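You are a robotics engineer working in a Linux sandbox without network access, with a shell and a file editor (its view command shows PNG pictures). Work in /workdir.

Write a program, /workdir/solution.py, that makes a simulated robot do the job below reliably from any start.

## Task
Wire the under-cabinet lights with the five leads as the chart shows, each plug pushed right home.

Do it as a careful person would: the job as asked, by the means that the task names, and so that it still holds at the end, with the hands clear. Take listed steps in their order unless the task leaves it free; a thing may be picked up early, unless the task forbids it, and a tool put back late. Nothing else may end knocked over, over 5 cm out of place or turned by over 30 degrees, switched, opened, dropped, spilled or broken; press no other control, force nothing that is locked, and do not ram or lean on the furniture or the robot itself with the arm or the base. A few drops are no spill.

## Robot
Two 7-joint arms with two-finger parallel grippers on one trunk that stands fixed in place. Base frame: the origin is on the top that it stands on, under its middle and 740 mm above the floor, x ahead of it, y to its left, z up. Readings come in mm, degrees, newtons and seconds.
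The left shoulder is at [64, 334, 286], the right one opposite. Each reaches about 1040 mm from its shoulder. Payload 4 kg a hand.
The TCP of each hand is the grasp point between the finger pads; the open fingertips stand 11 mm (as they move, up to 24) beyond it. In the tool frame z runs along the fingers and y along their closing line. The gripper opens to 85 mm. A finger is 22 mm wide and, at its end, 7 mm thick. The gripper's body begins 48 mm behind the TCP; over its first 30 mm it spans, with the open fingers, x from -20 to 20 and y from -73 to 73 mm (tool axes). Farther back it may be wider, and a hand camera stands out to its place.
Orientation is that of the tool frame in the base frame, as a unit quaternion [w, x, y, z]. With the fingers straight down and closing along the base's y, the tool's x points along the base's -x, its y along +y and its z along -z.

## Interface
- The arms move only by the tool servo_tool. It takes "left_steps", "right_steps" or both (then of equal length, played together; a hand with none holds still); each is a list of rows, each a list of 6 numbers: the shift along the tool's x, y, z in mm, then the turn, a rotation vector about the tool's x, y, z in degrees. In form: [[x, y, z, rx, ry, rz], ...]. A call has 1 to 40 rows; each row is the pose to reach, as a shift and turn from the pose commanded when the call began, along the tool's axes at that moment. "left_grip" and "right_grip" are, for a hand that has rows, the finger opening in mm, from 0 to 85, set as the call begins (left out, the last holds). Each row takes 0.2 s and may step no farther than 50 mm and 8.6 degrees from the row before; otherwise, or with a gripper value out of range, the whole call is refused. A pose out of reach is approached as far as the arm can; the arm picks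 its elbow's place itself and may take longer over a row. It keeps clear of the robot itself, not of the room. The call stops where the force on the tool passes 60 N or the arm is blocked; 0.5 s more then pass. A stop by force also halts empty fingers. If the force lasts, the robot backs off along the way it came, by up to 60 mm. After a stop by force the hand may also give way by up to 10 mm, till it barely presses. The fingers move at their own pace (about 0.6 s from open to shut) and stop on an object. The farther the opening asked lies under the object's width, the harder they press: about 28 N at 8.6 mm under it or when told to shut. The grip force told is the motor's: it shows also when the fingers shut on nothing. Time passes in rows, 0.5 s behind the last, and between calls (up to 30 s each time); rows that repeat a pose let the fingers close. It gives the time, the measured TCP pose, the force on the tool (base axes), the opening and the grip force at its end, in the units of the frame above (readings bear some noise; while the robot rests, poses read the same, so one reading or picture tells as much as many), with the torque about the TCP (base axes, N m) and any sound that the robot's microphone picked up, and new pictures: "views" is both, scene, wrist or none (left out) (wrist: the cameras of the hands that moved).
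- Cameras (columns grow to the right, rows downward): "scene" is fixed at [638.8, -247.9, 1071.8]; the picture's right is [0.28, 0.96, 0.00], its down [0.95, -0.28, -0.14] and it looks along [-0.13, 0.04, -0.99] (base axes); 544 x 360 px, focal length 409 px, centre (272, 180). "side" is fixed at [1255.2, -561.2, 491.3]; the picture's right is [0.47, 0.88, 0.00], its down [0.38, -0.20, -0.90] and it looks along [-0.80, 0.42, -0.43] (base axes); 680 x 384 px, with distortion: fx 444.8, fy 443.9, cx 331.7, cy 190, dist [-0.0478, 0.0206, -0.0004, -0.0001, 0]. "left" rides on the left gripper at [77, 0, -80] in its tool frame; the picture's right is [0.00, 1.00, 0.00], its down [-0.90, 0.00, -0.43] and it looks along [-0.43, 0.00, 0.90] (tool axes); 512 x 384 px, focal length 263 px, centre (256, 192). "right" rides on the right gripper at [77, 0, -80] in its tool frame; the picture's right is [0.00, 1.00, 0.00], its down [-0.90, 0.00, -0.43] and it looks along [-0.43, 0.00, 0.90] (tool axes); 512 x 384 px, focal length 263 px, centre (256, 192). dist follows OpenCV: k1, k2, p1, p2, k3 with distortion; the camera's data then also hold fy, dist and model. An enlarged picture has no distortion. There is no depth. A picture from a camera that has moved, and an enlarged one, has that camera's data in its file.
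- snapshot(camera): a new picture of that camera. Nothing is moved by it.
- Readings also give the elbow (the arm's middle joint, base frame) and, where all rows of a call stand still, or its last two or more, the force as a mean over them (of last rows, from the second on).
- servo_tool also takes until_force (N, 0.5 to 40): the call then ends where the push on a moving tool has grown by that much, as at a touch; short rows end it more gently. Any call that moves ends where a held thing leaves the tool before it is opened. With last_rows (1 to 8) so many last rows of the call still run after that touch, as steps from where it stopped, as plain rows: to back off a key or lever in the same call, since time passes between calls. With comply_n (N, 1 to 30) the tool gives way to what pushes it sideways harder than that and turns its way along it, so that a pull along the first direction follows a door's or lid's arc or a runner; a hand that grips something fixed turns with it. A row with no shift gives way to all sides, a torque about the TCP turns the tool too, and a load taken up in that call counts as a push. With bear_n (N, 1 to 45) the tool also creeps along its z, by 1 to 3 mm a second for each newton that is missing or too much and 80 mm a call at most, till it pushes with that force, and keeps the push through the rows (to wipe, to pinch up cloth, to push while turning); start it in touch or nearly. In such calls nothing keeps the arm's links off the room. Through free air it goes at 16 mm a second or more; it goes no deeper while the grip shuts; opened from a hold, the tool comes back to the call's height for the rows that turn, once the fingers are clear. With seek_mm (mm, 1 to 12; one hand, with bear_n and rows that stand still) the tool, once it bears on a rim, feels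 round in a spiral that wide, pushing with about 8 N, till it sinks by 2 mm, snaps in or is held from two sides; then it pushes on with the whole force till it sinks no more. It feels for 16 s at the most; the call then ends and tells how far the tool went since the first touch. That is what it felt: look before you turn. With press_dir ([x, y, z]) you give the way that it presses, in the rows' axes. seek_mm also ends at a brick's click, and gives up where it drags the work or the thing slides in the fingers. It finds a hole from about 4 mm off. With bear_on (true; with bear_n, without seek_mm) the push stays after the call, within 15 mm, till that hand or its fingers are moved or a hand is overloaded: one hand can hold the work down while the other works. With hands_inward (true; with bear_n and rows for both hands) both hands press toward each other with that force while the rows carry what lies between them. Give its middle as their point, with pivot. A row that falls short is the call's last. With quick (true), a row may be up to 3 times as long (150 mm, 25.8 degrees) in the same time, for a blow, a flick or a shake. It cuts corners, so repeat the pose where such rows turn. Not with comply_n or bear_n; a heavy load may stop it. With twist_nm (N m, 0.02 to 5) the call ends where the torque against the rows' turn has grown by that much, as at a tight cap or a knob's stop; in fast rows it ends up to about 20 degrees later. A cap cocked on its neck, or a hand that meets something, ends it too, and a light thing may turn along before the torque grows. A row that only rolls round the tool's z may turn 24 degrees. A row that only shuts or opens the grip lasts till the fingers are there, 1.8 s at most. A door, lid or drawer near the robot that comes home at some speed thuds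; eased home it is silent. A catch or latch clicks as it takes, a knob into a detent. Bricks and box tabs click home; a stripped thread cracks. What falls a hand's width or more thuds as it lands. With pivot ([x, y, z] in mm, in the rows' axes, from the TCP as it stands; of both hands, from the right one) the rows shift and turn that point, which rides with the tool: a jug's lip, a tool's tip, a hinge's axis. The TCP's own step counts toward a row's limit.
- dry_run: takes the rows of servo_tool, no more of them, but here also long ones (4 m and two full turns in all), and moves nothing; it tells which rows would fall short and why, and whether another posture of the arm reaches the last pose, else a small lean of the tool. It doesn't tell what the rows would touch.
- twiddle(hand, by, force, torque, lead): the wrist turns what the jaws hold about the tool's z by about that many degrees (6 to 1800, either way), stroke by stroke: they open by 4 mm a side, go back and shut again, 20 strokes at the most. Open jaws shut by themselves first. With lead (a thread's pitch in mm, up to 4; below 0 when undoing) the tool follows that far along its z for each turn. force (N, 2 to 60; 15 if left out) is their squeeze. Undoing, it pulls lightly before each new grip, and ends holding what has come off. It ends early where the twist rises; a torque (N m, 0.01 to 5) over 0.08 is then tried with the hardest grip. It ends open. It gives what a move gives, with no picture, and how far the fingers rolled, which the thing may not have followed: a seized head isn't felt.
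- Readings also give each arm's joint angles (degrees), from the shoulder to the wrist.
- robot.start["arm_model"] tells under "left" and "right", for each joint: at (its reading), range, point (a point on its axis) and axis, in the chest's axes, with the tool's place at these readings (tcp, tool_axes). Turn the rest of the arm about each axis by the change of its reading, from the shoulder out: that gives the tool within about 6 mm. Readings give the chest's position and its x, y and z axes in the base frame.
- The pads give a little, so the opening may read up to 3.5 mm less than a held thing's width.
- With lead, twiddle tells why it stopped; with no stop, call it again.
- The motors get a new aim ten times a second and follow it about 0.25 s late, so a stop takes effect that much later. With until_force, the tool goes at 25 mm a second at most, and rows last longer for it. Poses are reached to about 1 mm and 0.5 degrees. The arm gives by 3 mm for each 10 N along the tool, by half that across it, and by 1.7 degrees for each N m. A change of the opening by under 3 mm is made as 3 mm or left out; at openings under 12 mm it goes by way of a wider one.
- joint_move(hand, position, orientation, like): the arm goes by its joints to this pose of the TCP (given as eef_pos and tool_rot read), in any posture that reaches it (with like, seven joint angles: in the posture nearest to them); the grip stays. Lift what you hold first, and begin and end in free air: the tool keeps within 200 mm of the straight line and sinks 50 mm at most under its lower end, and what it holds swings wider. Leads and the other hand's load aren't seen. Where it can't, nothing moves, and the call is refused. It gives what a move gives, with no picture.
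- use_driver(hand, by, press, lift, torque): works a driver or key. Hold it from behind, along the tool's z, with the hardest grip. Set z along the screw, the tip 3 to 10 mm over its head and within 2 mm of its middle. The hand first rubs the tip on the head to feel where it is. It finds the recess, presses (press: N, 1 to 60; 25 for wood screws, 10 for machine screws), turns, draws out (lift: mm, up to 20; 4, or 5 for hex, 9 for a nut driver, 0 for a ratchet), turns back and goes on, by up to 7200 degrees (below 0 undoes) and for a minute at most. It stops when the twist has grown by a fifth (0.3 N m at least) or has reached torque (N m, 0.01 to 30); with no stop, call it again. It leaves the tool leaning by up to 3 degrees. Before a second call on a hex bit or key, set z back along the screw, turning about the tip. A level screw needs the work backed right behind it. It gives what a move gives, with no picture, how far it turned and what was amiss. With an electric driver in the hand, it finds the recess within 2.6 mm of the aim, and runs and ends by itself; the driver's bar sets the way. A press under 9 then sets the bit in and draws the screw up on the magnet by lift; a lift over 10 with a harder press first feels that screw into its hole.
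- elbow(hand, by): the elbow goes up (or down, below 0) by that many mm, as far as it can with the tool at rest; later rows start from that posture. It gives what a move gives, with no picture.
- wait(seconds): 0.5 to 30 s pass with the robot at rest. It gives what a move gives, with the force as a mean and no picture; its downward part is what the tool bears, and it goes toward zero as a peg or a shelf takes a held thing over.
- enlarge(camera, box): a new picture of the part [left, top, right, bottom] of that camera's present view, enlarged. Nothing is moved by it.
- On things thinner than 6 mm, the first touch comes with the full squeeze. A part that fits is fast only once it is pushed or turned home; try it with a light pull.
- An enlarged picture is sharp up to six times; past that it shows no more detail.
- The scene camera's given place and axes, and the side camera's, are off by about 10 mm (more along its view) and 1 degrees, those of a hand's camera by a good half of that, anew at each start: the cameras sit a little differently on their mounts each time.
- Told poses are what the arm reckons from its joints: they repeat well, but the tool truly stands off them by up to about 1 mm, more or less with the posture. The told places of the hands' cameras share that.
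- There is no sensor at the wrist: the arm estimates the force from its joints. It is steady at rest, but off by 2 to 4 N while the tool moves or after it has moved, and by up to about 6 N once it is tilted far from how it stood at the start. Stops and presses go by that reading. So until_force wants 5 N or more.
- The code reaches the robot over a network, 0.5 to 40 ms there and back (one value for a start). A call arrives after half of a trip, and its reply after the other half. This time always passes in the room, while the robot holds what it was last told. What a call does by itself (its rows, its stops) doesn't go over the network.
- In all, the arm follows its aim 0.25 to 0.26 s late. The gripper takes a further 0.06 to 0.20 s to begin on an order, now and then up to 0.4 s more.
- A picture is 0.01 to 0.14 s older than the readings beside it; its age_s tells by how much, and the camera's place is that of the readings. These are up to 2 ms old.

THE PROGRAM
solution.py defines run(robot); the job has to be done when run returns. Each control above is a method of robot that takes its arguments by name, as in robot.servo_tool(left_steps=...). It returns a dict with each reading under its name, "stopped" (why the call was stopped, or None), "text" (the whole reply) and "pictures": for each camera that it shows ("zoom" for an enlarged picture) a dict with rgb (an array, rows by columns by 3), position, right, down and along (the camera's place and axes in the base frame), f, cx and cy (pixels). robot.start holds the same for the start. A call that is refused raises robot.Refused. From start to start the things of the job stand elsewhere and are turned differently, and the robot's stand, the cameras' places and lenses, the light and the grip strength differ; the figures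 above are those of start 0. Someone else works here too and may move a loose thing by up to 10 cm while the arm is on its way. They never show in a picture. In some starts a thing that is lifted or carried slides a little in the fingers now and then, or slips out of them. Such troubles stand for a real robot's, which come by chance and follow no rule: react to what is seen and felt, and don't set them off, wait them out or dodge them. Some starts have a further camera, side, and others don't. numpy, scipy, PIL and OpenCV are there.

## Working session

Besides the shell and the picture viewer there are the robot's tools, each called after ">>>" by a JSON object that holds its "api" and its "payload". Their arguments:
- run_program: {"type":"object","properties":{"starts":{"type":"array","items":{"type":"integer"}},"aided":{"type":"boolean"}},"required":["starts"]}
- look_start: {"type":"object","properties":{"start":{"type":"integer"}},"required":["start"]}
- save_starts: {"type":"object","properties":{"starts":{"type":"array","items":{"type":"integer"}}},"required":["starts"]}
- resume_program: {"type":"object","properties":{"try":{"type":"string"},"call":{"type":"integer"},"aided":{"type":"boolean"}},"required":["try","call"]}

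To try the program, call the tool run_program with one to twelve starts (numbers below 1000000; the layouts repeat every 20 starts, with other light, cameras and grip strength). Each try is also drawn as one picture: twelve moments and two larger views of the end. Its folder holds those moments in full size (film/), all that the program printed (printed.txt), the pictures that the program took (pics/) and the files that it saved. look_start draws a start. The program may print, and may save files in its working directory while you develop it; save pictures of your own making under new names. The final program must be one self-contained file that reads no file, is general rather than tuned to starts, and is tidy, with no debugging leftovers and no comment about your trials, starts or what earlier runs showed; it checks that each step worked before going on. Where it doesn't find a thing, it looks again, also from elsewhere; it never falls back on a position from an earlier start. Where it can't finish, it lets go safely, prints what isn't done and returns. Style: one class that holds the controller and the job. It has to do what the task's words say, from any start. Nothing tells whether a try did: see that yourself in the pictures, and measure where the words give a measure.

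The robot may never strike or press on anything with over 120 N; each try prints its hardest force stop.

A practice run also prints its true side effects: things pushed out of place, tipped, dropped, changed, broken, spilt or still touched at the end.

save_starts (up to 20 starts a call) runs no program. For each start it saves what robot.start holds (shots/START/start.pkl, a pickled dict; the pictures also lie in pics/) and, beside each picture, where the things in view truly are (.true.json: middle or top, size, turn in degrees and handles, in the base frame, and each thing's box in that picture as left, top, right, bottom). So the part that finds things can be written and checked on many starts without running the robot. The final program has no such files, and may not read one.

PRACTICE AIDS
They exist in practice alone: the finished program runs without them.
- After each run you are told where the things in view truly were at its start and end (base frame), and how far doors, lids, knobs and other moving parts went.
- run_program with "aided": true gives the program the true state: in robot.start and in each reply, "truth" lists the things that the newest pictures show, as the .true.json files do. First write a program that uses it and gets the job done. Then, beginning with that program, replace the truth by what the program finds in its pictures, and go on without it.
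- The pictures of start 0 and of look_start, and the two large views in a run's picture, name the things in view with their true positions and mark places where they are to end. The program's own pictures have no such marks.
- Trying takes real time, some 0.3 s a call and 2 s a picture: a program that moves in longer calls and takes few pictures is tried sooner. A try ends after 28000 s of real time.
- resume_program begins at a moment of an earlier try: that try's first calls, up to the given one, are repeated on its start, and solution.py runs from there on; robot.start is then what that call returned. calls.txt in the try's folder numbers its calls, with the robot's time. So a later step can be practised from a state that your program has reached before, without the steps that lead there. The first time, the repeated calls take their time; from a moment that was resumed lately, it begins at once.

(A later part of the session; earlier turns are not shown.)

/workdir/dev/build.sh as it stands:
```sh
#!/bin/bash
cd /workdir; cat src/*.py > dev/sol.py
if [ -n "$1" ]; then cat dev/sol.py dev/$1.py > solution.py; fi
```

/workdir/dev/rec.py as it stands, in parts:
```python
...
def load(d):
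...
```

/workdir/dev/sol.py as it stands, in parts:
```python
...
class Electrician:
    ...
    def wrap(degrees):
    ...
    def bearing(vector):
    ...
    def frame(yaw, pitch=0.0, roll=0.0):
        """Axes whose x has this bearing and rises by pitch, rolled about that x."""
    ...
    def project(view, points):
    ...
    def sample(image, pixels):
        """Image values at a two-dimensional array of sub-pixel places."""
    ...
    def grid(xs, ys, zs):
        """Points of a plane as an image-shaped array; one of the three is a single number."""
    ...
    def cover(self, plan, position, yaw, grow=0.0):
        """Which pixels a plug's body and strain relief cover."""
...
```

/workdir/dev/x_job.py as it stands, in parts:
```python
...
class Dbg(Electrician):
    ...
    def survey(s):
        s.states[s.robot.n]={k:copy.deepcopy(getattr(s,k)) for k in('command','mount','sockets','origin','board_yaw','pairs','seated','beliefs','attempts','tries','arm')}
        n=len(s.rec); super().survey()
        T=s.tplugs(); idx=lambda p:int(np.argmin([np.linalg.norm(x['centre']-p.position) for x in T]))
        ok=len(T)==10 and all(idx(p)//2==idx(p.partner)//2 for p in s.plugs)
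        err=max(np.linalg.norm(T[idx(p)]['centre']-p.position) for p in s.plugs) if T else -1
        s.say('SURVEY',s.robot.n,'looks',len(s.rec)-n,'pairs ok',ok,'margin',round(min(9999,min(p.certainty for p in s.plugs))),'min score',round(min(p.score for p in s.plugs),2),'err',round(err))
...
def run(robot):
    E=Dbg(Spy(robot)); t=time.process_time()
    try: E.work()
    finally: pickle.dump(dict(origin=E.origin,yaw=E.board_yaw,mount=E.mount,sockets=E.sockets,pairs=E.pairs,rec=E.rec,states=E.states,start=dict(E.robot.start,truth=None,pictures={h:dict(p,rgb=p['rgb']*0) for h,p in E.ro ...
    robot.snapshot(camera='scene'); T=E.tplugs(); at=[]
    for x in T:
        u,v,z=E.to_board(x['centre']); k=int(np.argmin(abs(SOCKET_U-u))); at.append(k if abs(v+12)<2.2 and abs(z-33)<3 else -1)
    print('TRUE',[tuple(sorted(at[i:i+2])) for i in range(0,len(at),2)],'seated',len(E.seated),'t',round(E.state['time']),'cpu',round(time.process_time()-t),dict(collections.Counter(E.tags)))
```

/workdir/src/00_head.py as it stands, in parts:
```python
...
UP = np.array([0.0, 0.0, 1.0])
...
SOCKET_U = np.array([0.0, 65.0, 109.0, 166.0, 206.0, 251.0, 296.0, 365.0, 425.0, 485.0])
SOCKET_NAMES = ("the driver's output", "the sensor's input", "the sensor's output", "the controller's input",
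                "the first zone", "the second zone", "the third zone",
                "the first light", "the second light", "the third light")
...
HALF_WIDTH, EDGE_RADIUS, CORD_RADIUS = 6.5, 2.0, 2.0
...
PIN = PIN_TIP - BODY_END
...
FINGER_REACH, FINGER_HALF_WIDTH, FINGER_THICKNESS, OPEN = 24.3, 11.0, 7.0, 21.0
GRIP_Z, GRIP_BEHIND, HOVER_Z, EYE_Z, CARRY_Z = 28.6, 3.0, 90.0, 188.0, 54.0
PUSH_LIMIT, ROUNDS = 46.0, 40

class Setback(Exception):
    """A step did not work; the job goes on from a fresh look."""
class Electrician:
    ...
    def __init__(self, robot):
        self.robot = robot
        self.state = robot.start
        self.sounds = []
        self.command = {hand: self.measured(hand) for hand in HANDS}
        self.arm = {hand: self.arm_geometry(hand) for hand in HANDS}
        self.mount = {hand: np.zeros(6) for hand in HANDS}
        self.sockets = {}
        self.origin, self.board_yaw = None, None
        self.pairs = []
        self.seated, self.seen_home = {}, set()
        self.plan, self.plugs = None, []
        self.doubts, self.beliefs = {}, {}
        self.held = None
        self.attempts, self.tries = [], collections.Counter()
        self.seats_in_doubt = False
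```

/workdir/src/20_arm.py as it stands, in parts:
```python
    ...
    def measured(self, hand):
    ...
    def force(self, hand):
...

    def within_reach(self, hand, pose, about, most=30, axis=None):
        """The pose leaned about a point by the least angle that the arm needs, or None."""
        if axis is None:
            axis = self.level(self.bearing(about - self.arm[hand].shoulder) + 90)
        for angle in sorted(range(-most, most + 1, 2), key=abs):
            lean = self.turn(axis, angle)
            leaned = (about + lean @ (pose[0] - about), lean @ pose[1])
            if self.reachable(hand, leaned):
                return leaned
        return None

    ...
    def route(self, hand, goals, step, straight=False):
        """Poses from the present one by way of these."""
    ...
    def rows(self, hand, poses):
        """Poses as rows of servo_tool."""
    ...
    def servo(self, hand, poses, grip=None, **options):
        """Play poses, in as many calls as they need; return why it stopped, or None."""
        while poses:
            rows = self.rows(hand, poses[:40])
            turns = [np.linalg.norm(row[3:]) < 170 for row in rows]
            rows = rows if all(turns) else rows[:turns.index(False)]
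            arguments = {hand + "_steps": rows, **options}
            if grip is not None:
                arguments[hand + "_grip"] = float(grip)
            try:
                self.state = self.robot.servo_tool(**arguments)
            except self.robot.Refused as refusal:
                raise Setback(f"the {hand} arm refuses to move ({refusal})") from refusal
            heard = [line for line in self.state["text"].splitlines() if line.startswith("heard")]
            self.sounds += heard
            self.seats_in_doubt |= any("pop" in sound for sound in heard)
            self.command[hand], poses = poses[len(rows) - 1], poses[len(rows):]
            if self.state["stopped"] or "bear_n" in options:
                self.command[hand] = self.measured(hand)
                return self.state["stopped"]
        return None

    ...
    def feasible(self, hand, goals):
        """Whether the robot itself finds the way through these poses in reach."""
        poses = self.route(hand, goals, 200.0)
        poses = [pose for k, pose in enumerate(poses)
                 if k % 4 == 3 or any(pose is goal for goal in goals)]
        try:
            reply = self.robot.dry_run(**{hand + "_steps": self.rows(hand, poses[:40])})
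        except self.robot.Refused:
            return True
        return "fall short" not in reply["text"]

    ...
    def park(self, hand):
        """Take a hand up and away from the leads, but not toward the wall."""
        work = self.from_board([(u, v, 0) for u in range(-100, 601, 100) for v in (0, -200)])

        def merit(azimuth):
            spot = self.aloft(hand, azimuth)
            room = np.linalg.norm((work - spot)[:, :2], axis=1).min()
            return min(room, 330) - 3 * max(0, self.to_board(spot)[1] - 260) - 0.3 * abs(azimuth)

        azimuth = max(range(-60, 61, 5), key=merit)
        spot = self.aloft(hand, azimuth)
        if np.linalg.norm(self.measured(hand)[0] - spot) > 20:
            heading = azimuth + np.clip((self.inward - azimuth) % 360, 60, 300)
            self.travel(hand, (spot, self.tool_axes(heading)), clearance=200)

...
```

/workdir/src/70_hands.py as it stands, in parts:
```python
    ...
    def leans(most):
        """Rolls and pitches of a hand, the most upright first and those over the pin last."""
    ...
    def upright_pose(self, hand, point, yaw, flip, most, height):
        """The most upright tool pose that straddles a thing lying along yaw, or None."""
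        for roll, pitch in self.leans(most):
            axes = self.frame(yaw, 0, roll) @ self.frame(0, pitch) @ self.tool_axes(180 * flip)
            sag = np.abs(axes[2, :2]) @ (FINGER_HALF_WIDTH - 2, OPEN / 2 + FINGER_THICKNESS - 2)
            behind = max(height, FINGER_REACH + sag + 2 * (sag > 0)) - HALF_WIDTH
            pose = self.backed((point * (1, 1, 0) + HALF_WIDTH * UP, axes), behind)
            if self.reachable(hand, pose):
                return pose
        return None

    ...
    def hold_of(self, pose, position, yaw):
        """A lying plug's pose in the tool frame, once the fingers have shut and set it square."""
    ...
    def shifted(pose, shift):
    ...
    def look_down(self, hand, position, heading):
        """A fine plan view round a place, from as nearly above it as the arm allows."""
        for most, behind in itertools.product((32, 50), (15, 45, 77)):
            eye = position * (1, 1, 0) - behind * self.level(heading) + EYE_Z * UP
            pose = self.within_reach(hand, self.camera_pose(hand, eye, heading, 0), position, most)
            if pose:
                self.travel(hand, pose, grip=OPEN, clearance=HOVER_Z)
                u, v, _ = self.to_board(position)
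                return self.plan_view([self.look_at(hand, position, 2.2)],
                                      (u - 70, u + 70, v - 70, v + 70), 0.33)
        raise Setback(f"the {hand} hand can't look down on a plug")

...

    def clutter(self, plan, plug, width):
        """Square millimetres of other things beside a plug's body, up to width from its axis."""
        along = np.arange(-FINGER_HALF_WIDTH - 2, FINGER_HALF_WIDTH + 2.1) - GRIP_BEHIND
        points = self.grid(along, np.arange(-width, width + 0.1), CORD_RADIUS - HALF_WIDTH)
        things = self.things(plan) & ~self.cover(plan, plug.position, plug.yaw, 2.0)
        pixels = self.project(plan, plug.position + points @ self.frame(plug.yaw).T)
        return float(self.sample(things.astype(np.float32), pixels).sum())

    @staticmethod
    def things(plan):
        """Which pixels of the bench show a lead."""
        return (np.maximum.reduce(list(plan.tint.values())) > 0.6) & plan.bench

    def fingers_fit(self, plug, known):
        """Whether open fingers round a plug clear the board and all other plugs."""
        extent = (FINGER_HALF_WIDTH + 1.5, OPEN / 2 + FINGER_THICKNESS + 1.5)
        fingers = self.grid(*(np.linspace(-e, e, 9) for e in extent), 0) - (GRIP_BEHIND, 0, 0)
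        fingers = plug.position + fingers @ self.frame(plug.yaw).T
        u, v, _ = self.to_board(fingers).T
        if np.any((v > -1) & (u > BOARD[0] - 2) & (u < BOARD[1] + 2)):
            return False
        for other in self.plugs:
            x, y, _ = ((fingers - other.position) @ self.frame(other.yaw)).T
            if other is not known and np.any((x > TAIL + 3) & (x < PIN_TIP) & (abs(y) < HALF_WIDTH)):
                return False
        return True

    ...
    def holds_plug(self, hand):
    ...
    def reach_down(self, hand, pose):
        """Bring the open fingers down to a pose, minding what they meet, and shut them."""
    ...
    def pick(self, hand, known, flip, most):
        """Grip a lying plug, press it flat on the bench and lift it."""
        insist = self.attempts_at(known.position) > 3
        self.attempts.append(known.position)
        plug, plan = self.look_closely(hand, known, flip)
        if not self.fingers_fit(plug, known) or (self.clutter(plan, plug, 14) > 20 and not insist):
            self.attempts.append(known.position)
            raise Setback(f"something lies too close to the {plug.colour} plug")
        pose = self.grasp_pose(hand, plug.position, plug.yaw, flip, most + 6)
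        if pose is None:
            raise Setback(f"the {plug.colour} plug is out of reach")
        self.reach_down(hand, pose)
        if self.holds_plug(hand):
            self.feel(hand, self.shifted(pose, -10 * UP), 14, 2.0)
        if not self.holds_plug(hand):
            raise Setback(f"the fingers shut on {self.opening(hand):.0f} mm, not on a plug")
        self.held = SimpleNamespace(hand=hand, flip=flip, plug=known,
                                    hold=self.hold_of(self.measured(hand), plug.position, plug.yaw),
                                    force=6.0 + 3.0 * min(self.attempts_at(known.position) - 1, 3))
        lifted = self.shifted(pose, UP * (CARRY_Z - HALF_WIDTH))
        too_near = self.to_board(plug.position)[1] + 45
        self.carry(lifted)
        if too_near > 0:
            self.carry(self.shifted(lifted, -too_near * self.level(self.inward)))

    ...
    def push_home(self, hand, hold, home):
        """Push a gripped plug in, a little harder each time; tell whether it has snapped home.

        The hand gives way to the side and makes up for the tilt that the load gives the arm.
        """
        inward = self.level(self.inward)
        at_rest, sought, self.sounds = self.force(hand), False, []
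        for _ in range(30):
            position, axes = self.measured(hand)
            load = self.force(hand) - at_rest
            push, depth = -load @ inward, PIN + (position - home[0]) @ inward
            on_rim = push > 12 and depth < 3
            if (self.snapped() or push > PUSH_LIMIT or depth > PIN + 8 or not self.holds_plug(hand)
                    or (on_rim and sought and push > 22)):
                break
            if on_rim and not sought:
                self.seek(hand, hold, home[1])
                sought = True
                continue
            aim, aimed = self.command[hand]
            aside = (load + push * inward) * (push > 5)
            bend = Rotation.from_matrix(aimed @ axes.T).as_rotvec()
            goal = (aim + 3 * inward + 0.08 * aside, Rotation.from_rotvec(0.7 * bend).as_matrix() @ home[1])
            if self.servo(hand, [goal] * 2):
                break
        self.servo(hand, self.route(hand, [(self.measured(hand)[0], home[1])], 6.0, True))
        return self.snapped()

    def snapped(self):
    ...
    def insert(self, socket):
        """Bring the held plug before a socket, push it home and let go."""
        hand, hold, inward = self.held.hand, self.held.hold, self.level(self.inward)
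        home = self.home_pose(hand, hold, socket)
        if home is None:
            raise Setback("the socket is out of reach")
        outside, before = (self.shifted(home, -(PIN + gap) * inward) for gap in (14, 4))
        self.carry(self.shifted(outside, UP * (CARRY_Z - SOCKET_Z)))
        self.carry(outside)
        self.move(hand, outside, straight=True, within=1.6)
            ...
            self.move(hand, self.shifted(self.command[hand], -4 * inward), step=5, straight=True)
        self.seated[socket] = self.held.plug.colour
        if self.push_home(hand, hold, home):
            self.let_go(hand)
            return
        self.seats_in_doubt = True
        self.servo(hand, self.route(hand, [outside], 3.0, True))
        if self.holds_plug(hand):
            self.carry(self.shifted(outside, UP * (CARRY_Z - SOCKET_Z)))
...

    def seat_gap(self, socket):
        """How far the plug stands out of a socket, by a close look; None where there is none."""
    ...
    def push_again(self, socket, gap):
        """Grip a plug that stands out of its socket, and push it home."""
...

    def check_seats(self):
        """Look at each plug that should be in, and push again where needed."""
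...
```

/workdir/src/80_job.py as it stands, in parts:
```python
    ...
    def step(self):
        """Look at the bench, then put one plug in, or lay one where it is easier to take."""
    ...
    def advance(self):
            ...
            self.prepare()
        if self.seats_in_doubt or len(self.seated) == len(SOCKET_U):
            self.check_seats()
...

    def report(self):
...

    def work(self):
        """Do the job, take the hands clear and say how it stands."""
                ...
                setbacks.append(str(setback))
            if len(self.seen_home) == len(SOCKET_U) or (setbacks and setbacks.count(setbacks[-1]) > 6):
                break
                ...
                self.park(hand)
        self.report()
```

View /workdir/v/a.png

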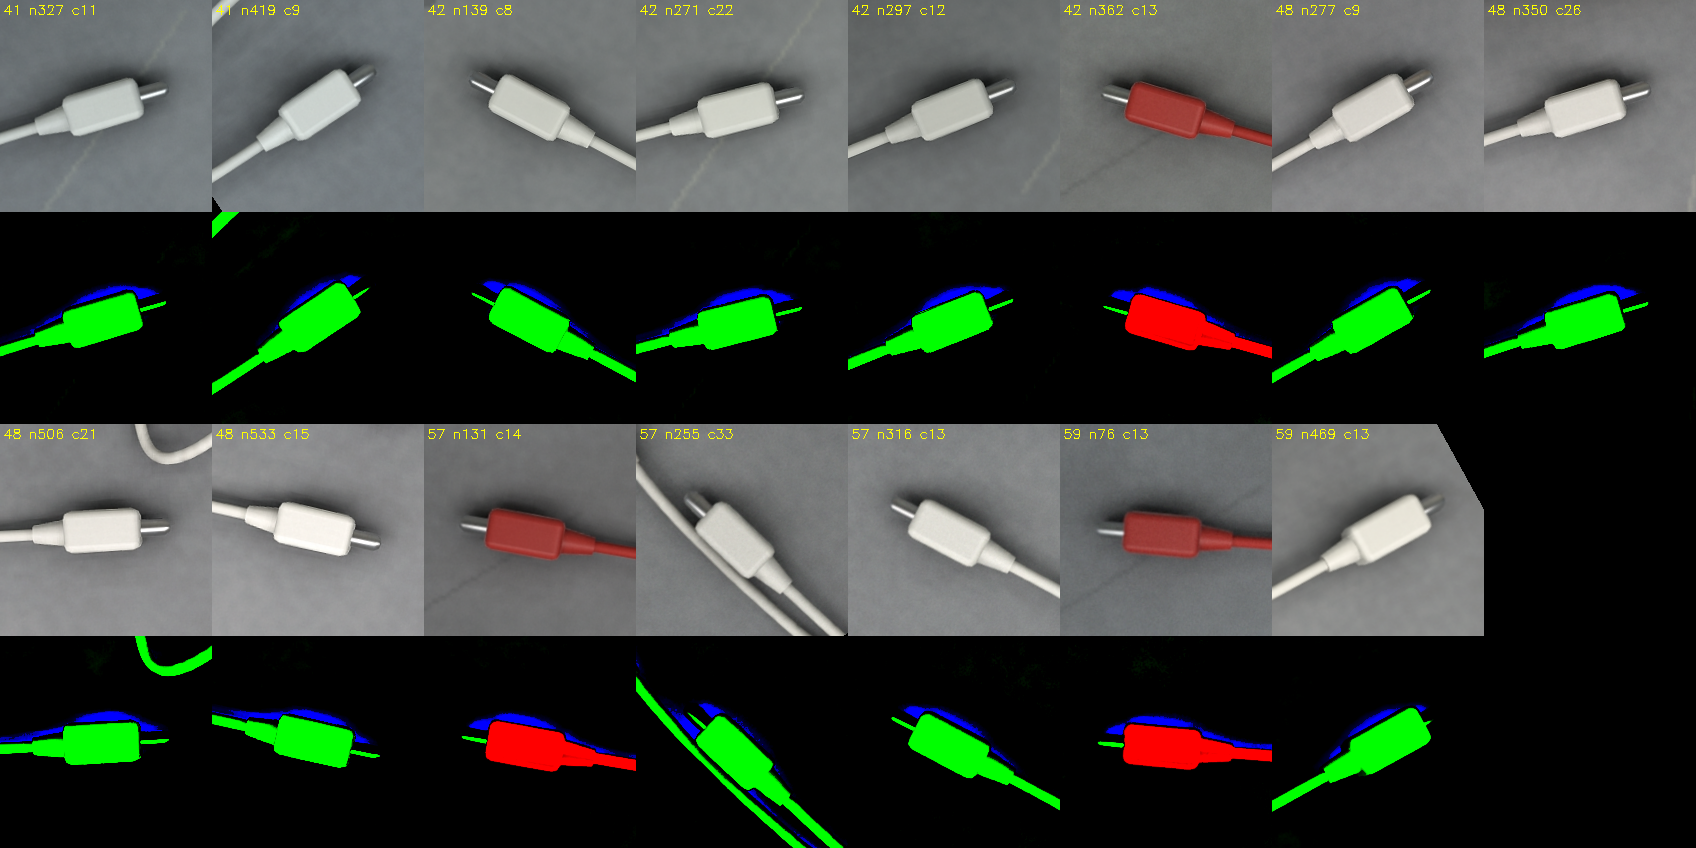

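```bash
cd /workdir && cat > dev/ed.py <<'E'
def sub(f,a,b,n=1):
    f='/workdir/src/'+f; s=open(f).read(); assert s.count(a)>=1,(f,a); open(f,'w').write(s.replace(a,b,n))
def part(f,start,end,new):
    f='/workdir/src/'+f; s=open(f).read(); a=s.index(start); b=s.index(end,a) if end else len(s); open(f,'w').write(s[:a]+new+s[b:])
E
PYTHONPATH=dev python3 - <<'E'
from ed import *
f='20_arm.py'
sub(f,'''        try:
            reply = self.robot.dry_run(**{hand + "_steps": self.rows(hand, poses[:40])})
''','''        rows = np.array(self.rows(hand, poses[:40]))
        for before, turn in itertools.pairwise(rows[:, 3:]):
            other_way = turn * (1 - 360 / max(np.linalg.norm(turn), 1e-6))
            if np.linalg.norm(other_way - before) < np.linalg.norm(turn - before):
                turn[:] = other_way
        try:
            reply = self.robot.dry_run(**{hand + "_steps": rows.tolist()})
''')
sub(f,'''    def within_reach(self''','''    def off_the_stop(self, hand, point, heading, margin):
        """The nearest heading of a hand over a point that keeps so far from the wrist's stop."""
        azimuth = self.bearing(point - self.arm[hand].shoulder)
        return azimuth + np.clip((heading - azimuth) % 360, margin, 360 - margin)

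    def within_reach(self''')
sub(f,'''            heading = azimuth + np.clip((self.inward - azimuth) % 360, 60, 300)
''','''            heading = self.off_the_stop(hand, spot, self.inward, 60)
''')
f='70_hands.py'
sub(f,'''        for roll, pitch in self.leans(most):
''','''        heading = yaw + 180 * flip
        if abs(self.wrap(self.off_the_stop(hand, point, heading, 24) - heading)) > 0.1:
            return None
        for roll, pitch in self.leans(most):
''')
sub(f,'''        for most, behind in itertools''','''        heading = self.off_the_stop(hand, position, heading, 40)
        for most, behind in itertools''')
part(f,'    def clutter(self','    def fingers_fit','''    def clutter(self, plan, plug, width):
        """Square millimetres of other things beside a plug's body, up to width from its axis."""
        along = np.arange(-FINGER_HALF_WIDTH - 2, FINGER_HALF_WIDTH + 2.1) - GRIP_BEHIND
        points = self.grid(along, np.arange(-width, width + 0.1), CORD_RADIUS - HALF_WIDTH)
        itself, near = (self.cover(plan, plug.position, plug.yaw, grow) for grow in (2.0, 6.0))
        shadow = near & (plan.tint["black"] > 0.6)
        pixels = self.project(plan, plug.position + points @ self.frame(plug.yaw).T)
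        return float(self.sample((self.things(plan) & ~itself & ~shadow).astype(np.float32), pixels).sum())

    @staticmethod
    def things(plan):
        """Which pixels of the bench show a lead."""
        return (np.maximum.reduce(list(plan.tint.values())) > 0.6) & plan.bench

''')
sub(f,'''        self.reach_down(hand, pose)
        if self.holds_plug(hand):
''','''        self.reach_down(hand, pose)
        gripped = self.measured(hand)
        if self.holds_plug(hand):
''')
sub(f,'''        self.held = SimpleNamespace(hand=hand, flip=flip, plug=known,
                                    hold=self.hold_of(self.measured(hand), plug.position, plug.yaw),
''','''        pressed = self.shifted(gripped, (self.measured(hand)[0] - gripped[0]) * UP)
        self.held = SimpleNamespace(hand=hand, flip=flip, plug=known,
                                    hold=self.hold_of(pressed, plug.position, plug.yaw),
''')
E
dev/build.sh x_job; grep -h -A9 "^PICK right white \[439, -83\] flip True" runs/017_start48/log.txt | cut -c1-200 | tail -6
```

```text
   # 279 servo right 14 {'until_force': 8} [735.9, -195.0, 27.5] [-1.0, 0.1, -2.7] 20.8 [] J [12, 69, 3, 40, -3, 72, 19]
   # 280 servo right 4 {'right_grip': 0.0} [735.7, -195.0, 28.4] [-0.8, -0.7, -2.3] 12.8 [] J [12, 69, 3, 40, -3, 72, 19]
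   # 281 servo right 6 {'until_force': 14} [736.0, -195.0, 28.4] [-0.4, 0.1, -2.2] 12.8 ['stopped in row 6 (right hand) F'] J [12, 69, 3, 40, -3, 72, 19]
HAND 282 grip true-model [ 0.3 -0.5  0.5] dyaw 0 tilt 90 w 12.8
   # 283 servo right 5 {'until_force': np.float64(9.0)} [735.6, -194.6, 75.9] [-0.1, 0.0, -2.6] 12.8 [] J [12, 66, 3, 38, -3, 77, 19]
INSERT 8
```

>>> {"api": "run_program", "payload": {"starts": [48,44,46,49,50,51], "aided": true}}

```text
start 48: the program ran to its end; ended at 484 s after 379 calls; force stops 0; side effects: none; picture: runs/018_start48/film.png
truly, at the start (base frame, mm): red lead middle [280.0, -357.0, 3.0]; red plug middle [249.0, -271.0, 7.0], turned 3.0 degrees; red plug middle [301.0, -268.0, 7.0], turned 3.0 degrees; black lead middle [431.0, -287.0, 3.0]; black plug middle [378.0, -212.0, 7.0], turned 19.0 degrees; black plug middle [427.0, -196.0, 7.0], turned 19.0 degrees; white lead middle [579.0, -267.0, 3.0]; white plug middle [579.0, -163.0, 7.0], turned -14.0 degrees; white plug middle [629.0, -176.0, 7.0], turned -14.0 degrees; white lead middle [715.0, -274.0, 3.0]; white plug middle [719.0, -170.0, 7.0], turned -17.0 degrees; white plug middle [769.0, -186.0, 7.0], turned -17.0 degrees; white lead middle [903.0, -241.0, 3.0]; white plug middle [861.0, -146.0, 7.0], turned 10.0 degrees; white plug middle [912.0, -138.0, 7.0], turned 10.0 degrees; wiring chart middle [511.0, 313.0, 133.0], turned 4.0 degrees
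truly, at the end (base frame, mm): red lead middle [332.0, -208.0, 18.0]; red plug middle [300.0, -122.0, 33.0], turned 0.0 degrees; red plug middle [365.0, -123.0, 33.0], turned 0.0 degrees; black lead middle [438.0, -208.0, 18.0]; black plug middle [409.0, -122.0, 33.0], turned 0.0 degrees; black plug middle [466.0, -122.0, 33.0], turned 0.0 degrees; white lead middle [634.0, -210.0, 22.0]; white plug middle [596.0, -122.0, 33.0], turned 0.0 degrees; white plug middle [665.0, -122.0, 33.0], turned 0.0 degrees; white lead middle [619.0, -207.0, 39.0]; white plug middle [506.0, -123.0, 33.0], turned 2.0 degrees; white plug middle [725.0, -122.0, 33.0], turned 0.0 degrees; white lead middle [668.0, -202.0, 38.0]; white plug middle [551.0, -122.0, 33.0], turned 0.0 degrees; white plug middle [785.0, -122.0, 33.0], turned 0.0 degrees; wiring chart middle [511.0, 313.0, 133.0], turned 4.0 degrees
All five leads are in, and each plug is home.
TRUE [(0, 1), (2, 3), (6, 7), (4, 8), (5, 9)] seated 10 t 484 cpu 27 {}

start 44: the program ran to its end; ended at 477 s after 379 calls; force stops 0; side effects: none; picture: runs/018_start44/film.png
truly, at the start (base frame, mm): red lead middle [252.0, -264.0, 3.0]; red plug middle [237.0, -174.0, 7.0], turned -8.0 degrees; red plug middle [289.0, -180.0, 7.0], turned -8.0 degrees; black lead middle [363.0, -243.0, 3.0]; black plug middle [366.0, -151.0, 7.0], turned -19.0 degrees; black plug middle [416.0, -168.0, 7.0], turned -19.0 degrees; white lead middle [540.0, -277.0, 4.0]; white plug middle [452.0, -227.0, 7.0], turned 37.0 degrees; white plug middle [512.0, -166.0, 7.0], turned 23.0 degrees; white lead middle [564.0, -250.0, 3.0]; white plug middle [598.0, -152.0, 7.0], turned -35.0 degrees; white plug middle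 [642.0, -181.0, 7.0], turned -31.0 degrees; white lead middle [810.0, -259.0, 3.0]; white plug middle [793.0, -157.0, 7.0], turned -6.0 degrees; white plug middle [845.0, -162.0, 7.0], turned -6.0 degrees; wiring chart middle [426.0, 310.0, 133.0], turned 6.0 degrees
truly, at the end (base frame, mm): red lead middle [333.0, -208.0, 18.0]; red plug middle [300.0, -122.0, 33.0], turned 0.0 degrees; red plug middle [365.0, -122.0, 33.0], turned 0.0 degrees; black lead middle [438.0, -208.0, 18.0]; black plug middle [409.0, -122.0, 33.0], turned 0.0 degrees; black plug middle [466.0, -122.0, 33.0], turned 0.0 degrees; white lead middle [611.0, -207.0, 38.0]; white plug middle [506.0, -123.0, 33.0], turned 1.0 degrees; white plug middle [724.0, -123.0, 33.0], turned -2.0 degrees; white lead middle [613.0, -209.0, 25.0]; white plug middle [596.0, -122.0, 33.0], turned 0.0 degrees; white plug middle [665.0, -122.0, 33.0], turned 0.0 degrees; white lead middle [667.0, -202.0, 36.0]; white plug middle [551.0, -122.0, 33.0], turned 0.0 degrees; white plug middle [785.0, -122.0, 33.0], turned 0.0 degrees; wiring chart middle [426.0, 310.0, 133.0], turned 6.0 degrees
All five leads are in, and each plug is home.
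TRUE [(0, 1), (2, 3), (4, 8), (6, 7), (5, 9)] seated 10 t 476 cpu 27 {}

start 46: the program ran to its end; ended at 532 s after 404 calls; force stops 0; side effects: none; picture: runs/018_start46/film.png
truly, at the start (base frame, mm): red lead middle [745.0, -302.0, 3.0]; red plug middle [680.0, -366.0, 7.0], turned 118.0 degrees; red plug middle [656.0, -320.0, 7.0], turned 118.0 degrees; black lead middle [655.0, -184.0, 3.0]; black plug middle [598.0, -256.0, 7.0], turned 125.0 degrees; black plug middle [568.0, -213.0, 7.0], turned 125.0 degrees; white lead middle [524.0, -38.0, 3.0]; white plug middle [472.0, -129.0, 7.0], turned 136.0 degrees; white plug middle [435.0, -92.0, 7.0], turned 136.0 degrees; white lead middle [427.0, 63.0, 3.0]; white plug middle [361.0, -17.0, 7.0], turned 125.0 degrees; white plug middle [331.0, 26.0, 7.0], turned 125.0 degrees; white lead middle [269.0, 179.0, 3.0]; white plug middle [245.0, 78.0, 7.0], turned 152.0 degrees; white plug middle [199.0, 102.0, 7.0], turned 152.0 degrees
truly, at the end (base frame, mm): red lead middle [620.0, -254.0, 18.0]; red plug middle [582.0, -337.0, 33.0], turned 135.0 degrees; red plug middle [536.0, -291.0, 33.0], turned 135.0 degrees; black lead middle [545.0, -179.0, 18.0]; black plug middle [505.0, -260.0, 33.0], turned 135.0 degrees; black plug middle [464.0, -220.0, 33.0], turned 135.0 degrees; white lead middle [418.0, -56.0, 20.0]; white plug middle [436.0, -192.0, 33.0], turned 135.0 degrees; white plug middle [281.0, -37.0, 33.0], turned 134.0 degrees; white lead middle [418.0, -36.0, 14.0]; white plug middle [372.0, -128.0, 33.0], turned 135.0 degrees; white plug middle [323.0, -80.0, 33.0], turned 135.0 degrees; white lead middle [378.0, -22.0, 22.0]; white plug middle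 [404.0, -160.0, 32.0], turned 135.0 degrees; white plug middle [239.0, 5.0, 33.0], turned 135.0 degrees; wiring chart middle [233.0, -572.0, 133.0], turned 140.0 degrees
All five leads are in, and each plug is home.
TRUE [(-1, -1), (-1, 3), (4, 8), (6, 7), (5, 9)] seated 10 t 532 cpu 30 {'put': 1}

start 49: the program ran to its end; ended at 473 s after 379 calls; force stops 0; side effects: none; picture: runs/018_start49/film.png
truly, at the start (base frame, mm): red lead middle [197.0, -273.0, 3.0]; red plug middle [199.0, -181.0, 7.0], turned -18.0 degrees; red plug middle [249.0, -197.0, 7.0], turned -18.0 degrees; black lead middle [374.0, -288.0, 3.0]; black plug middle [323.0, -212.0, 7.0], turned 17.0 degrees; black plug middle [372.0, -196.0, 7.0], turned 17.0 degrees; white lead middle [521.0, -299.0, 3.0]; white plug middle [495.0, -198.0, 7.0], turned 0.0 degrees; white plug middle [547.0, -199.0, 7.0], turned 0.0 degrees; white lead middle [695.0, -260.0, 3.0]; white plug middle [663.0, -161.0, 7.0], turned 3.0 degrees; white plug middle [715.0, -158.0, 7.0], turned 3.0 degrees; white lead middle [794.0, -285.0, 3.0]; white plug middle [759.0, -186.0, 7.0], turned 5.0 degrees; white plug middle [811.0, -182.0, 7.0], turned 5.0 degrees; wiring chart middle [525.0, 311.0, 133.0], turned -3.0 degrees
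truly, at the end (base frame, mm): red lead middle [283.0, -209.0, 17.0]; red plug middle [250.0, -123.0, 33.0], turned 0.0 degrees; red plug middle [315.0, -123.0, 33.0], turned 0.0 degrees; black lead middle [388.0, -208.0, 18.0]; black plug middle [359.0, -122.0, 33.0], turned 0.0 degrees; black plug middle [416.0, -122.0, 33.0], turned 0.0 degrees; white lead middle [579.0, -221.0, 16.0]; white plug middle [546.0, -122.0, 33.0], turned 0.0 degrees; white plug middle [615.0, -122.0, 33.0], turned 0.0 degrees; white lead middle [565.0, -207.0, 21.0]; white plug middle [456.0, -124.0, 33.0], turned 1.0 degrees; white plug middle [675.0, -122.0, 33.0], turned 0.0 degrees; white lead middle [617.0, -202.0, 22.0]; white plug middle [501.0, -123.0, 32.0], turned 1.0 degrees; white plug middle [735.0, -122.0, 33.0], turned 0.0 degrees; wiring chart middle [525.0, 311.0, 133.0], turned -3.0 degrees
All five leads are in, and each plug is home.
TRUE [(0, 1), (2, 3), (6, 7), (4, 8), (5, 9)] seated 10 t 473 cpu 28 {}

start 50: the program ran to its end; ended at 513 s after 423 calls; force stops 0; side effects: none; picture: runs/018_start50/film.png
truly, at the start (base frame, mm): red lead middle [234.0, -302.0, 3.0]; red plug middle [237.0, -211.0, 7.0], turned -19.0 degrees; red plug middle [287.0, -227.0, 7.0], turned -19.0 degrees; black lead middle [436.0, -245.0, 3.0]; black plug middle [429.0, -153.0, 7.0], turned -12.0 degrees; black plug middle [480.0, -164.0, 7.0], turned -12.0 degrees; white lead middle [536.0, -279.0, 3.0]; white plug middle [561.0, -179.0, 7.0], turned -29.0 degrees; white plug middle [607.0, -204.0, 7.0], turned -29.0 degrees; white lead middle [636.0, -343.0, 3.0]; white plug middle [661.0, -242.0, 7.0], turned -28.0 degrees; white plug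 middle [707.0, -266.0, 7.0], turned -28.0 degrees; white lead middle [794.0, -379.0, 2.0]; white plug middle [769.0, -278.0, 7.0], turned 0.0 degrees; white plug middle [821.0, -279.0, 7.0], turned 0.0 degrees; wiring chart middle [420.0, 283.0, 133.0], turned 0.0 degrees
truly, at the end (base frame, mm): red lead middle [333.0, -208.0, 18.0]; red plug middle [300.0, -123.0, 33.0], turned 0.0 degrees; red plug middle [365.0, -122.0, 33.0], turned 0.0 degrees; black lead middle [438.0, -208.0, 18.0]; black plug middle [409.0, -122.0, 33.0], turned 0.0 degrees; black plug middle [466.0, -122.0, 33.0], turned 0.0 degrees; white lead middle [666.0, -201.0, 19.0]; white plug middle [551.0, -122.0, 33.0], turned 0.0 degrees; white plug middle [785.0, -122.0, 33.0], turned 0.0 degrees; white lead middle [620.0, -206.0, 17.0]; white plug middle [507.0, -123.0, 33.0], turned 3.0 degrees; white plug middle [724.0, -123.0, 33.0], turned -3.0 degrees; white lead middle [633.0, -221.0, 17.0]; white plug middle [596.0, -122.0, 33.0], turned 0.0 degrees; white plug middle [665.0, -122.0, 33.0], turned 0.0 degrees; wiring chart middle [420.0, 283.0, 133.0], turned 0.0 degrees
Setback: something lies too close to the white plug.
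Setback: something lies too close to the white plug.
Setback: something lies too close to the white plug.
All five leads are in, and each plug is home.
TRUE [(0, 1), (2, 3), (5, 9), (4, 8), (6, 7)] seated 10 t 513 cpu 33 {'tug': 1}

start 51: the program ran to its end; ended at 485 s after 381 calls; force stops 0; side effects: none; picture: runs/018_start51/film.png
truly, at the start (base frame, mm): red lead middle [399.0, -335.0, 4.0]; red plug middle [337.0, -268.0, 7.0], turned 27.0 degrees; red plug middle [383.0, -245.0, 7.0], turned 27.0 degrees; black lead middle [431.0, -355.0, 3.0]; black plug middle [443.0, -264.0, 7.0], turned -23.0 degrees; black plug middle [491.0, -286.0, 7.0], turned -24.0 degrees; white lead middle [499.0, -246.0, 3.0]; white plug middle [434.0, -160.0, 7.0], turned -2.0 degrees; white plug middle [486.0, -162.0, 7.0], turned -2.0 degrees; white lead middle [740.0, -307.0, 3.0]; white plug middle [673.0, -228.0, 7.0], turned 26.0 degrees; white plug middle [720.0, -205.0, 7.0], turned 26.0 degrees; white lead middle [787.0, -376.0, 3.0]; white plug middle [782.0, -272.0, 7.0], turned -12.0 degrees; white plug middle [833.0, -283.0, 7.0], turned -12.0 degrees; wiring chart middle [465.0, 306.0, 133.0], turned 0.0 degrees
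truly, at the end (base frame, mm): red lead middle [349.0, -206.0, 21.0]; red plug middle [300.0, -122.0, 33.0], turned 0.0 degrees; red plug middle [365.0, -122.0, 33.0], turned 0.0 degrees; black lead middle [424.0, -207.0, 20.0]; black plug middle [409.0, -124.0, 34.0], turned 0.0 degrees; black plug middle [466.0, -122.0, 33.0], turned 0.0 degrees; white lead middle [623.0, -202.0, 22.0]; white plug middle [506.0, -123.0, 33.0], turned 0.0 degrees; white plug middle [725.0, -122.0, 33.0], turned 0.0 degrees; white lead middle [631.0, -221.0, 16.0]; white plug middle [596.0, -122.0, 33.0], turned 0.0 degrees; white plug middle [665.0, -123.0, 33.0], turned 0.0 degrees; white lead middle [667.0, -203.0, 23.0]; white plug middle [551.0, -122.0, 33.0], turned 0.0 degrees; white plug middle [785.0, -123.0, 33.0], turned 0.0 degrees; wiring chart middle [465.0, 306.0, 133.0], turned 0.0 degrees
All five leads are in, and each plug is home.
TRUE [(0, 1), (2, 3), (4, 8), (6, 7), (5, 9)] seated 10 t 485 cpu 27 {}
```

```bash
cd /workdir && sed -n '/^INSERT 2/,/^SURVEY/p' runs/018_start51/log.txt | sed 's/J \[.*//' | cut -c1-170 | tail -16; sed -n '/^INSERT 4/,/^SURVEY/p' runs/018_start49/log.txt | sed 's/J \[.*//'| cut -c1-170 | tail -9; grep -h "^GAP" runs/018_start{51,49,46}/log.txt | awk '{printf "%s:%s ",$2,$3}'; cat > dev/t_x.py <<'E'
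from rec import *
E,R=load('018_start51')
for r in R:
    if r['kind']=='survey': print(r['n'],[t['centre'] for t in r['truth'] if t['name']=='black plug'])
E
echo; python3 dev/t_x.py | tail -4
```

```text
   # 370 servo right 3 {'right_grip': 21.0} [551.0, -62.8, 108.6] [-2.4, 1.4, -0.3] 20.8 [] 
SEAT 371 right white [251, -13] 1 score 0.89 err [-2.2 -0.   0. ] 1 tilt 91 clutter 0 0
GAP 5 0.8
   # 372 servo right 3 {'right_grip': 21.0} [596.2, -62.5, 108.7] [-2.1, 1.1, -0.6] 20.8 [] 
SEAT 373 right white [296, -13] -1 score 0.90 err [-2.2 -0.3 -0.3] -1 tilt 90 clutter 0 0
GAP 6 1.1
   # 374 servo right 3 {'right_grip': 21.0} [665.2, -62.8, 108.8] [-1.8, 0.7, 0.1] 20.8 [] 
SEAT 375 right white [365, -13] 0 score 0.93 err [-1.3 -0.3 -0.1] 0 tilt 90 clutter 0 0
GAP 7 1.0
   # 376 servo right 3 {'right_grip': 21.0} [722.9, -62.9, 109.5] [-0.8, -0.2, 0.9] 20.8 [] 
SEAT 377 right white [425, -13] 0 score 0.89 err [-2.1 -0.2 -0.1] 0 tilt 90 clutter 0 0
GAP 8 1.0
   # 378 servo right 3 {'right_grip': 21.0} [772.2, -66.2, 111.0] [-1.6, 1.2, -0.2] 20.8 [] 
SEAT 379 right white [486, -13] 0 score 0.86 err [-1.7 -0.5 -0.1] 0 tilt 90 clutter 0 0
GAP 9 1.5
   # 380 servo right 29 {} [330.2, -652.3, 307.8] [-0.5, 1.1, -1.0] 20.8 [] 
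   # 254 servo right 2 {} [455.6, -130.3, 55.3] [-0.5, -8.3, 3.0] 12.9 [] 
   # 255 servo right 2 {} [455.5, -128.9, 55.2] [-0.6, -10.4, 4.5] 12.9 [] 
   # 256 servo right 2 {} [455.6, -126.1, 55.3] [-0.6, -10.3, 3.0] 12.9 ['heard: snap'] 
   # 257 servo right 1 {} [455.5, -126.1, 55.2] [0.4, -2.0, 1.0] 12.9 [] 
PUSH True calls 7 depth/side/up [8.7 0.6 0. ] ang 0.2
   # 258 servo right 4 {'right_grip': 21.0} [455.4, -125.7, 55.0] [-0.2, -0.8, 1.4] 20.6 [] 
   # 259 servo right 5 {'until_force': 7} [455.9, -125.7, 100.4] [0.0, -1.3, 1.0] 20.6 [] 
   # 260 servo right 12 {'right_grip': 21.0} [500.9, -316.3, 425.9] [-0.4, -0.5, 0.0] 20.6 [] 
SURVEY 267 looks 1 pairs ok True margin 305 min score 0.54 err 2
0:0.0 1:0.4 2:0.7 3:0.0 4:0.8 5:0.8 6:1.1 7:1.0 8:1.0 9:1.5 0:1.8 1:1.0 2:0.0 3:-0.3 4:2.5 5:1.5 6:0.9 7:0.6 8:1.0 9:0.8 0:1.1 1:1.5 2:0.8 3:0.1 4:0.8 5:1.4 6:1.5 7:1.3 8:1.1 9:0.6 
231 [[416.0, -202.0, 9.0], [481.0, -283.0, 7.0]]
263 [[416.0, -202.0, 9.0], [481.0, -283.0, 7.0]]
296 [[416.0, -202.0, 9.0], [481.0, -283.0, 7.0]]
330 [[391.0, -163.0, 9.0], [466.0, -122.0, 33.0]]
```

```bash
cd /workdir && PYTHONPATH=dev python3 - <<'E'
from ed import *
f='70_hands.py'
sub(f,'''        """Push a gripped plug in, a little harder each time; tell whether it has snapped home.
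''','''        """Push a gripped plug in, a little harder each time, and on past the snap; tell if it did snap.
''')
sub(f,'''        at_rest, sought, self.sounds = self.force(hand), False, []
        for _ in range(30):
''','''        at_rest, sought, past_snap, self.sounds = self.force(hand), False, 0, []
        for _ in range(32):
''')
sub(f,'''            on_rim = push > 12 and depth < 3
            if (self.snapped() or push > PUSH_LIMIT or depth > PIN + 8 or not self.holds_plug(hand)
                    or (on_rim and sought and push > 22)):
''','''            past_snap += self.snapped()
            on_rim = push > 12 and depth < 3 and not past_snap
            done = (past_snap > 2 or (on_rim and sought)) and push > FIRM_PUSH
            if done or push > PUSH_LIMIT or depth > PIN + 8 or not self.holds_plug(hand):
''')
sub(f,'''        self.seated[socket] = self.held.plug.colour
        if self.push_home''','''        self.seated[socket] = self.held.plug.colour
        self.unchecked |= set(self.seated) if len(self.seated) == len(SOCKET_U) else {socket}
        if self.push_home''')
sub(f,'''        self.seats_in_doubt = True
        self.servo(hand, self.route(hand, [outside]''','''        self.servo(hand, self.route(hand, [outside]''')
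part(f,'    def check_seats',None,'''    def check_seat(self, socket):
        """Look at a plug that should be in; push again if it stands out, or has crept out."""
        gap = self.seat_gap(socket)
        if gap is not None and gap > min(self.home_gaps.pop(socket, np.inf) + 0.9, HOME_GAP):
            self.push_again(socket, gap)
            gap = self.seat_gap(socket)
        if gap is None:
            del self.seated[socket]
            self.unchecked.discard(socket)
        elif gap <= HOME_GAP:
            self.home_gaps[socket] = gap
            self.unchecked.discard(socket)
''')
sub('20_arm.py','''            self.seats_in_doubt |= any("pop" in sound for sound in heard)
''','''            if any("pop" in sound for sound in heard):
                self.unchecked |= set(self.seated)
''')
sub('00_head.py','        self.seats_in_doubt = False\n','')
sub('00_head.py','self.seated, self.seen_home = {}, set()','self.seated, self.unchecked, self.home_gaps = {}, set(), {}')
sub('00_head.py','PUSH_LIMIT, ROUNDS = 46.0, 40','FIRM_PUSH, PUSH_LIMIT, HOME_GAP, ROUNDS = 21.0, 46.0, 2.5, 40')
f='80_job.py'
part(f,'        if self.seats_in_doubt or','    def work(self','''        for socket in sorted(self.unchecked):
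            self.check_seat(socket)
        if len(self.seated) < len(SOCKET_U):
            self.step()
        elif self.unchecked:
            raise Setback("a plug stands out of its socket")

    def undone(self):
        """The sockets that have no plug that was seen to be home."""
        return [name for socket, name in enumerate(SOCKET_NAMES)
                if socket not in self.seated or socket in self.unchecked]

''')
sub(f,'len(self.seen_home) == len(SOCKET_U) or','not self.undone() or')
sub(f,'''        self.report()
''','''        if self.undone():
            print(f"Not done: no plug is known to be home in {', '.join(self.undone())}.")
        else:
            print("All five leads are in, and each plug is home.")
''')
E
sed -i "s/'seated','beliefs','attempts'/'seated','home_gaps','beliefs','attempts'/" dev/x_job.py
python3 - <<'E'
s=open('/workdir/dev/x_job.py').read()
s=s.replace("at.append(k if abs(v+12)<2.2 and abs(z-33)<3 else -1)","at.append(k if abs(v+12)<3.5 and abs(z-33)<3 else -1)")
open('/workdir/dev/x_job.py','w').write(s)
E
dev/build.sh x_job; python3 dev/anom.py '018*' | grep -v "GAP\|joint_move" | cut -c1-150; python3 dev/seq.py -100 640 0.46 5 018_start50:3-13 018_start51:0-8
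```

```text
== runs/018_start44
== runs/018_start46
  PICK left white [279, -78] flip False most 42
      PUT [252, -72]
  PICK left white [533, -68] flip False most 30 > 5
      HAND 340 pre true-model [-0.7 -0.2  0. ] dyaw 0 tilt 93 w 12.8
== runs/018_start48
== runs/018_start49
  PICK right white [510, -76] flip False most 30 > 5
      HAND 314 pre true-model [-0.5 -0.1 -0.9] dyaw 0 tilt 93 w 12.9
== runs/018_start50
  
  PICK right white [339, -134] flip False most 42
      HOVER 264 right white [339, -136] 23 score 0.78 err [-0.1 -0.3 -0.5] 1 tilt 90 clutter 41 79
      SETBACK 264 something lies too close to the white plug
  PICK right white [349, -117] flip False most 30
      HOVER 310 right white [350, -120] 20 score 0.72 err [-0.8 -0.1 -0.5] 0 tilt 90 clutter 73 132
      SETBACK 310 something lies too close to the white plug
  PICK right white [334, -111] flip False most 30
      HOVER 354 right white [334, -112] 39 score 0.55 err [-0.1  0.2 -0.5] 6 tilt 90 clutter 98 99
      SETBACK 354 something lies too close to the white plug
      TUG 369 white [333, -111] True [365, -153]
== runs/018_start51
  
  PICK right black [90, -51] flip False most 30
      HOVER 333 right black [91, -52] -16 score 0.89 err [-0.3 -0.3 -2.5] -1 tilt 79 clutter 0 0
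      HAND 338 grip true-model [0.2 0.3 2.5] dyaw 0 tilt 80 w 12.7
  PICK right black [90, -51] flip False most 30 > 2
      HAND 344 pre true-model [-0.3  0.5  1.8] dyaw 0 tilt 79 w 12.7
20
```

View /workdir/v/a.png

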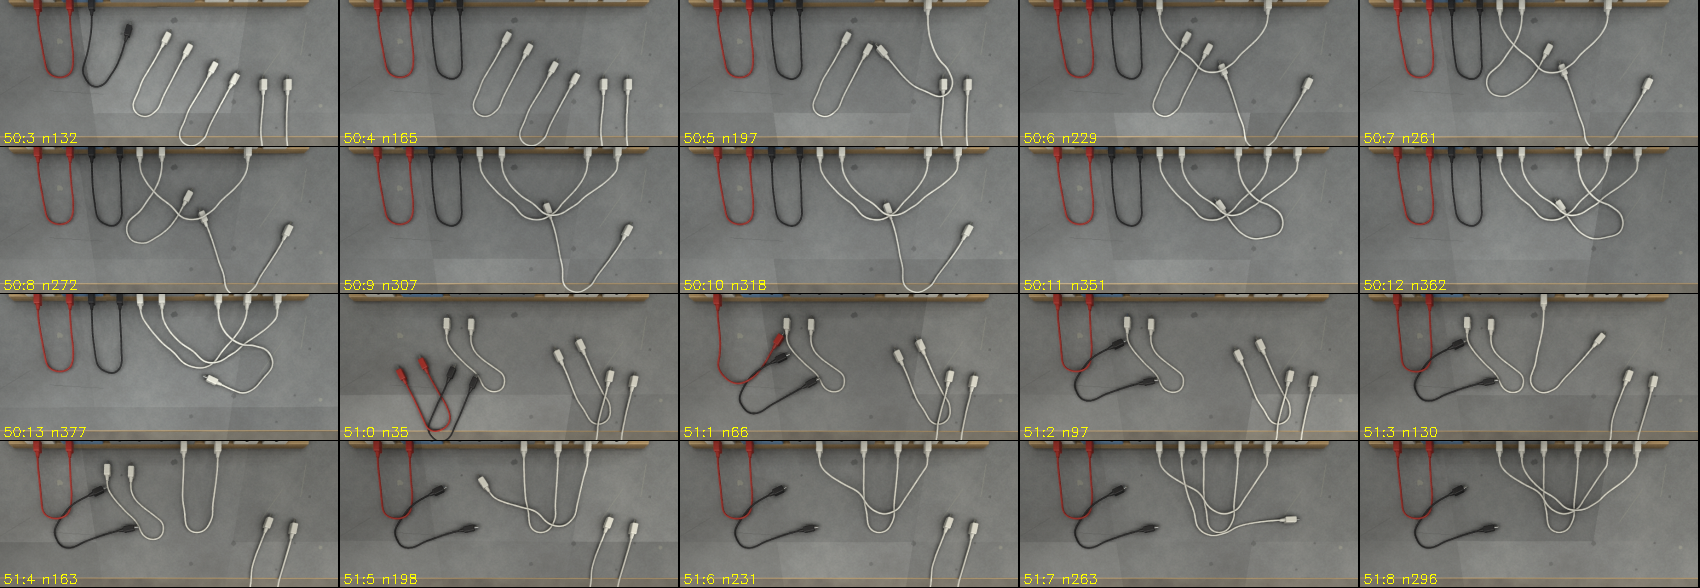

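```bash
cd /workdir && sed -n '/^HOVER 333/,/^PUSH/p' runs/018_start51/log.txt | sed 's/J \[.*//' | cut -c1-150
```

```text
HOVER 333 right black [91, -52] -16 score 0.89 err [-0.3 -0.3 -2.5] -1 tilt 79 clutter 0 0
   # 334 servo right 3 {'right_grip': 21.0} [390.7, -166.6, 89.6] [0.0, 1.4, 0.0] 20.8 [] 
   # 335 servo right 14 {'until_force': 8} [390.5, -166.8, 29.0] [-0.7, 1.3, 1.2] 20.8 [] 
   # 336 servo right 4 {'right_grip': 0.0} [390.5, -166.8, 29.1] [-0.8, 1.3, 1.3] 12.7 [] 
   # 337 servo right 6 {'until_force': 14} [390.4, -166.7, 29.0] [-1.3, 1.1, 0.1] 12.7 ['stopped in row 4 (right hand) F'] 
HAND 338 grip true-model [0.2 0.3 2.5] dyaw 0 tilt 80 w 12.7
   # 339 servo right 5 {'until_force': np.float64(6.0)} [390.6, -166.4, 76.1] [-2.1, -0.6, -2.6] 12.7 [] 
INSERT 2
   # 340 servo right 4 {'until_force': np.float64(6.0)} [409.6, -150.6, 75.9] [-1.6, 1.6, 0.6] 12.7 [] 
   # 341 servo right 3 {'until_force': np.float64(6.0)} [409.0, -150.6, 55.3] [-0.2, -0.6, 1.1] 12.7 [] 
   # 342 servo right 2 {} [409.1, -150.4, 55.7] [-0.3, -0.6, 1.2] 12.7 [] 
   # 343 servo right 3 {'until_force': 7} [409.5, -141.1, 55.7] [1.0, 0.1, 0.0] 12.7 [] 
HAND 344 pre true-model [-0.3  0.5  1.8] dyaw 0 tilt 79 w 12.7
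   # 345 servo right 2 {} [409.2, -137.9, 55.7] [0.8, 0.4, -0.4] 12.7 [] 
   # 346 servo right 2 {} [409.3, -135.0, 55.3] [-1.8, 0.2, -2.3] 12.7 [] 
   # 347 servo right 2 {} [409.4, -133.7, 55.3] [-2.1, -4.0, -1.4] 12.7 [] 
   # 348 servo right 2 {} [409.3, -133.5, 55.4] [-2.0, -8.2, 0.1] 12.7 [] 
   # 349 servo right 2 {} [409.4, -133.4, 55.5] [-2.7, -14.2, 1.8] 12.7 [] 
   # 350 servo right 2 {} [409.3, -133.0, 55.9] [-1.2, -18.1, 3.5] 12.7 [] 
   # 351 servo right 2 {} [409.1, -129.1, 57.0] [-3.7, -16.3, 5.9] 12.7 [] 
   # 352 servo right 2 {} [409.0, -129.0, 57.1] [-2.3, -20.3, 5.7] 12.7 [] 
   # 353 servo right 2 {} [409.0, -128.8, 57.2] [-2.2, -26.1, 4.8] 12.7 [] 
   # 354 servo right 2 {} [409.1, -128.8, 57.1] [-1.3, -30.7, 5.3] 12.7 [] 
   # 355 servo right 2 {} [408.8, -127.1, 56.1] [-1.3, -32.0, 5.2] 13.3 [] 
   # 356 servo right 2 {} [409.2, -121.6, 55.3] [2.0, -29.5, -1.7] 12.7 ['heard: snap'] 
   # 357 servo right 3 {} [409.2, -121.6, 55.3] [-0.7, -1.8, -1.1] 12.7 [] 
PUSH True calls 13 depth/side/up [15.  -0.1 -0.4] ang 0.0
```

```bash
cd /workdir && sed -i 's/self.feel(hand, self.shifted(pose, -10 \* UP), 14, 2.0)/self.feel(hand, self.shifted(pose, -14 * UP), 26, 2.0)/' src/70_hands.py && python3 dev/mkres.py 018_start51 330
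```

```text
resume at 321 [27, 58, 89, 122, 155, 190, 223, 255, 287, 321]
```

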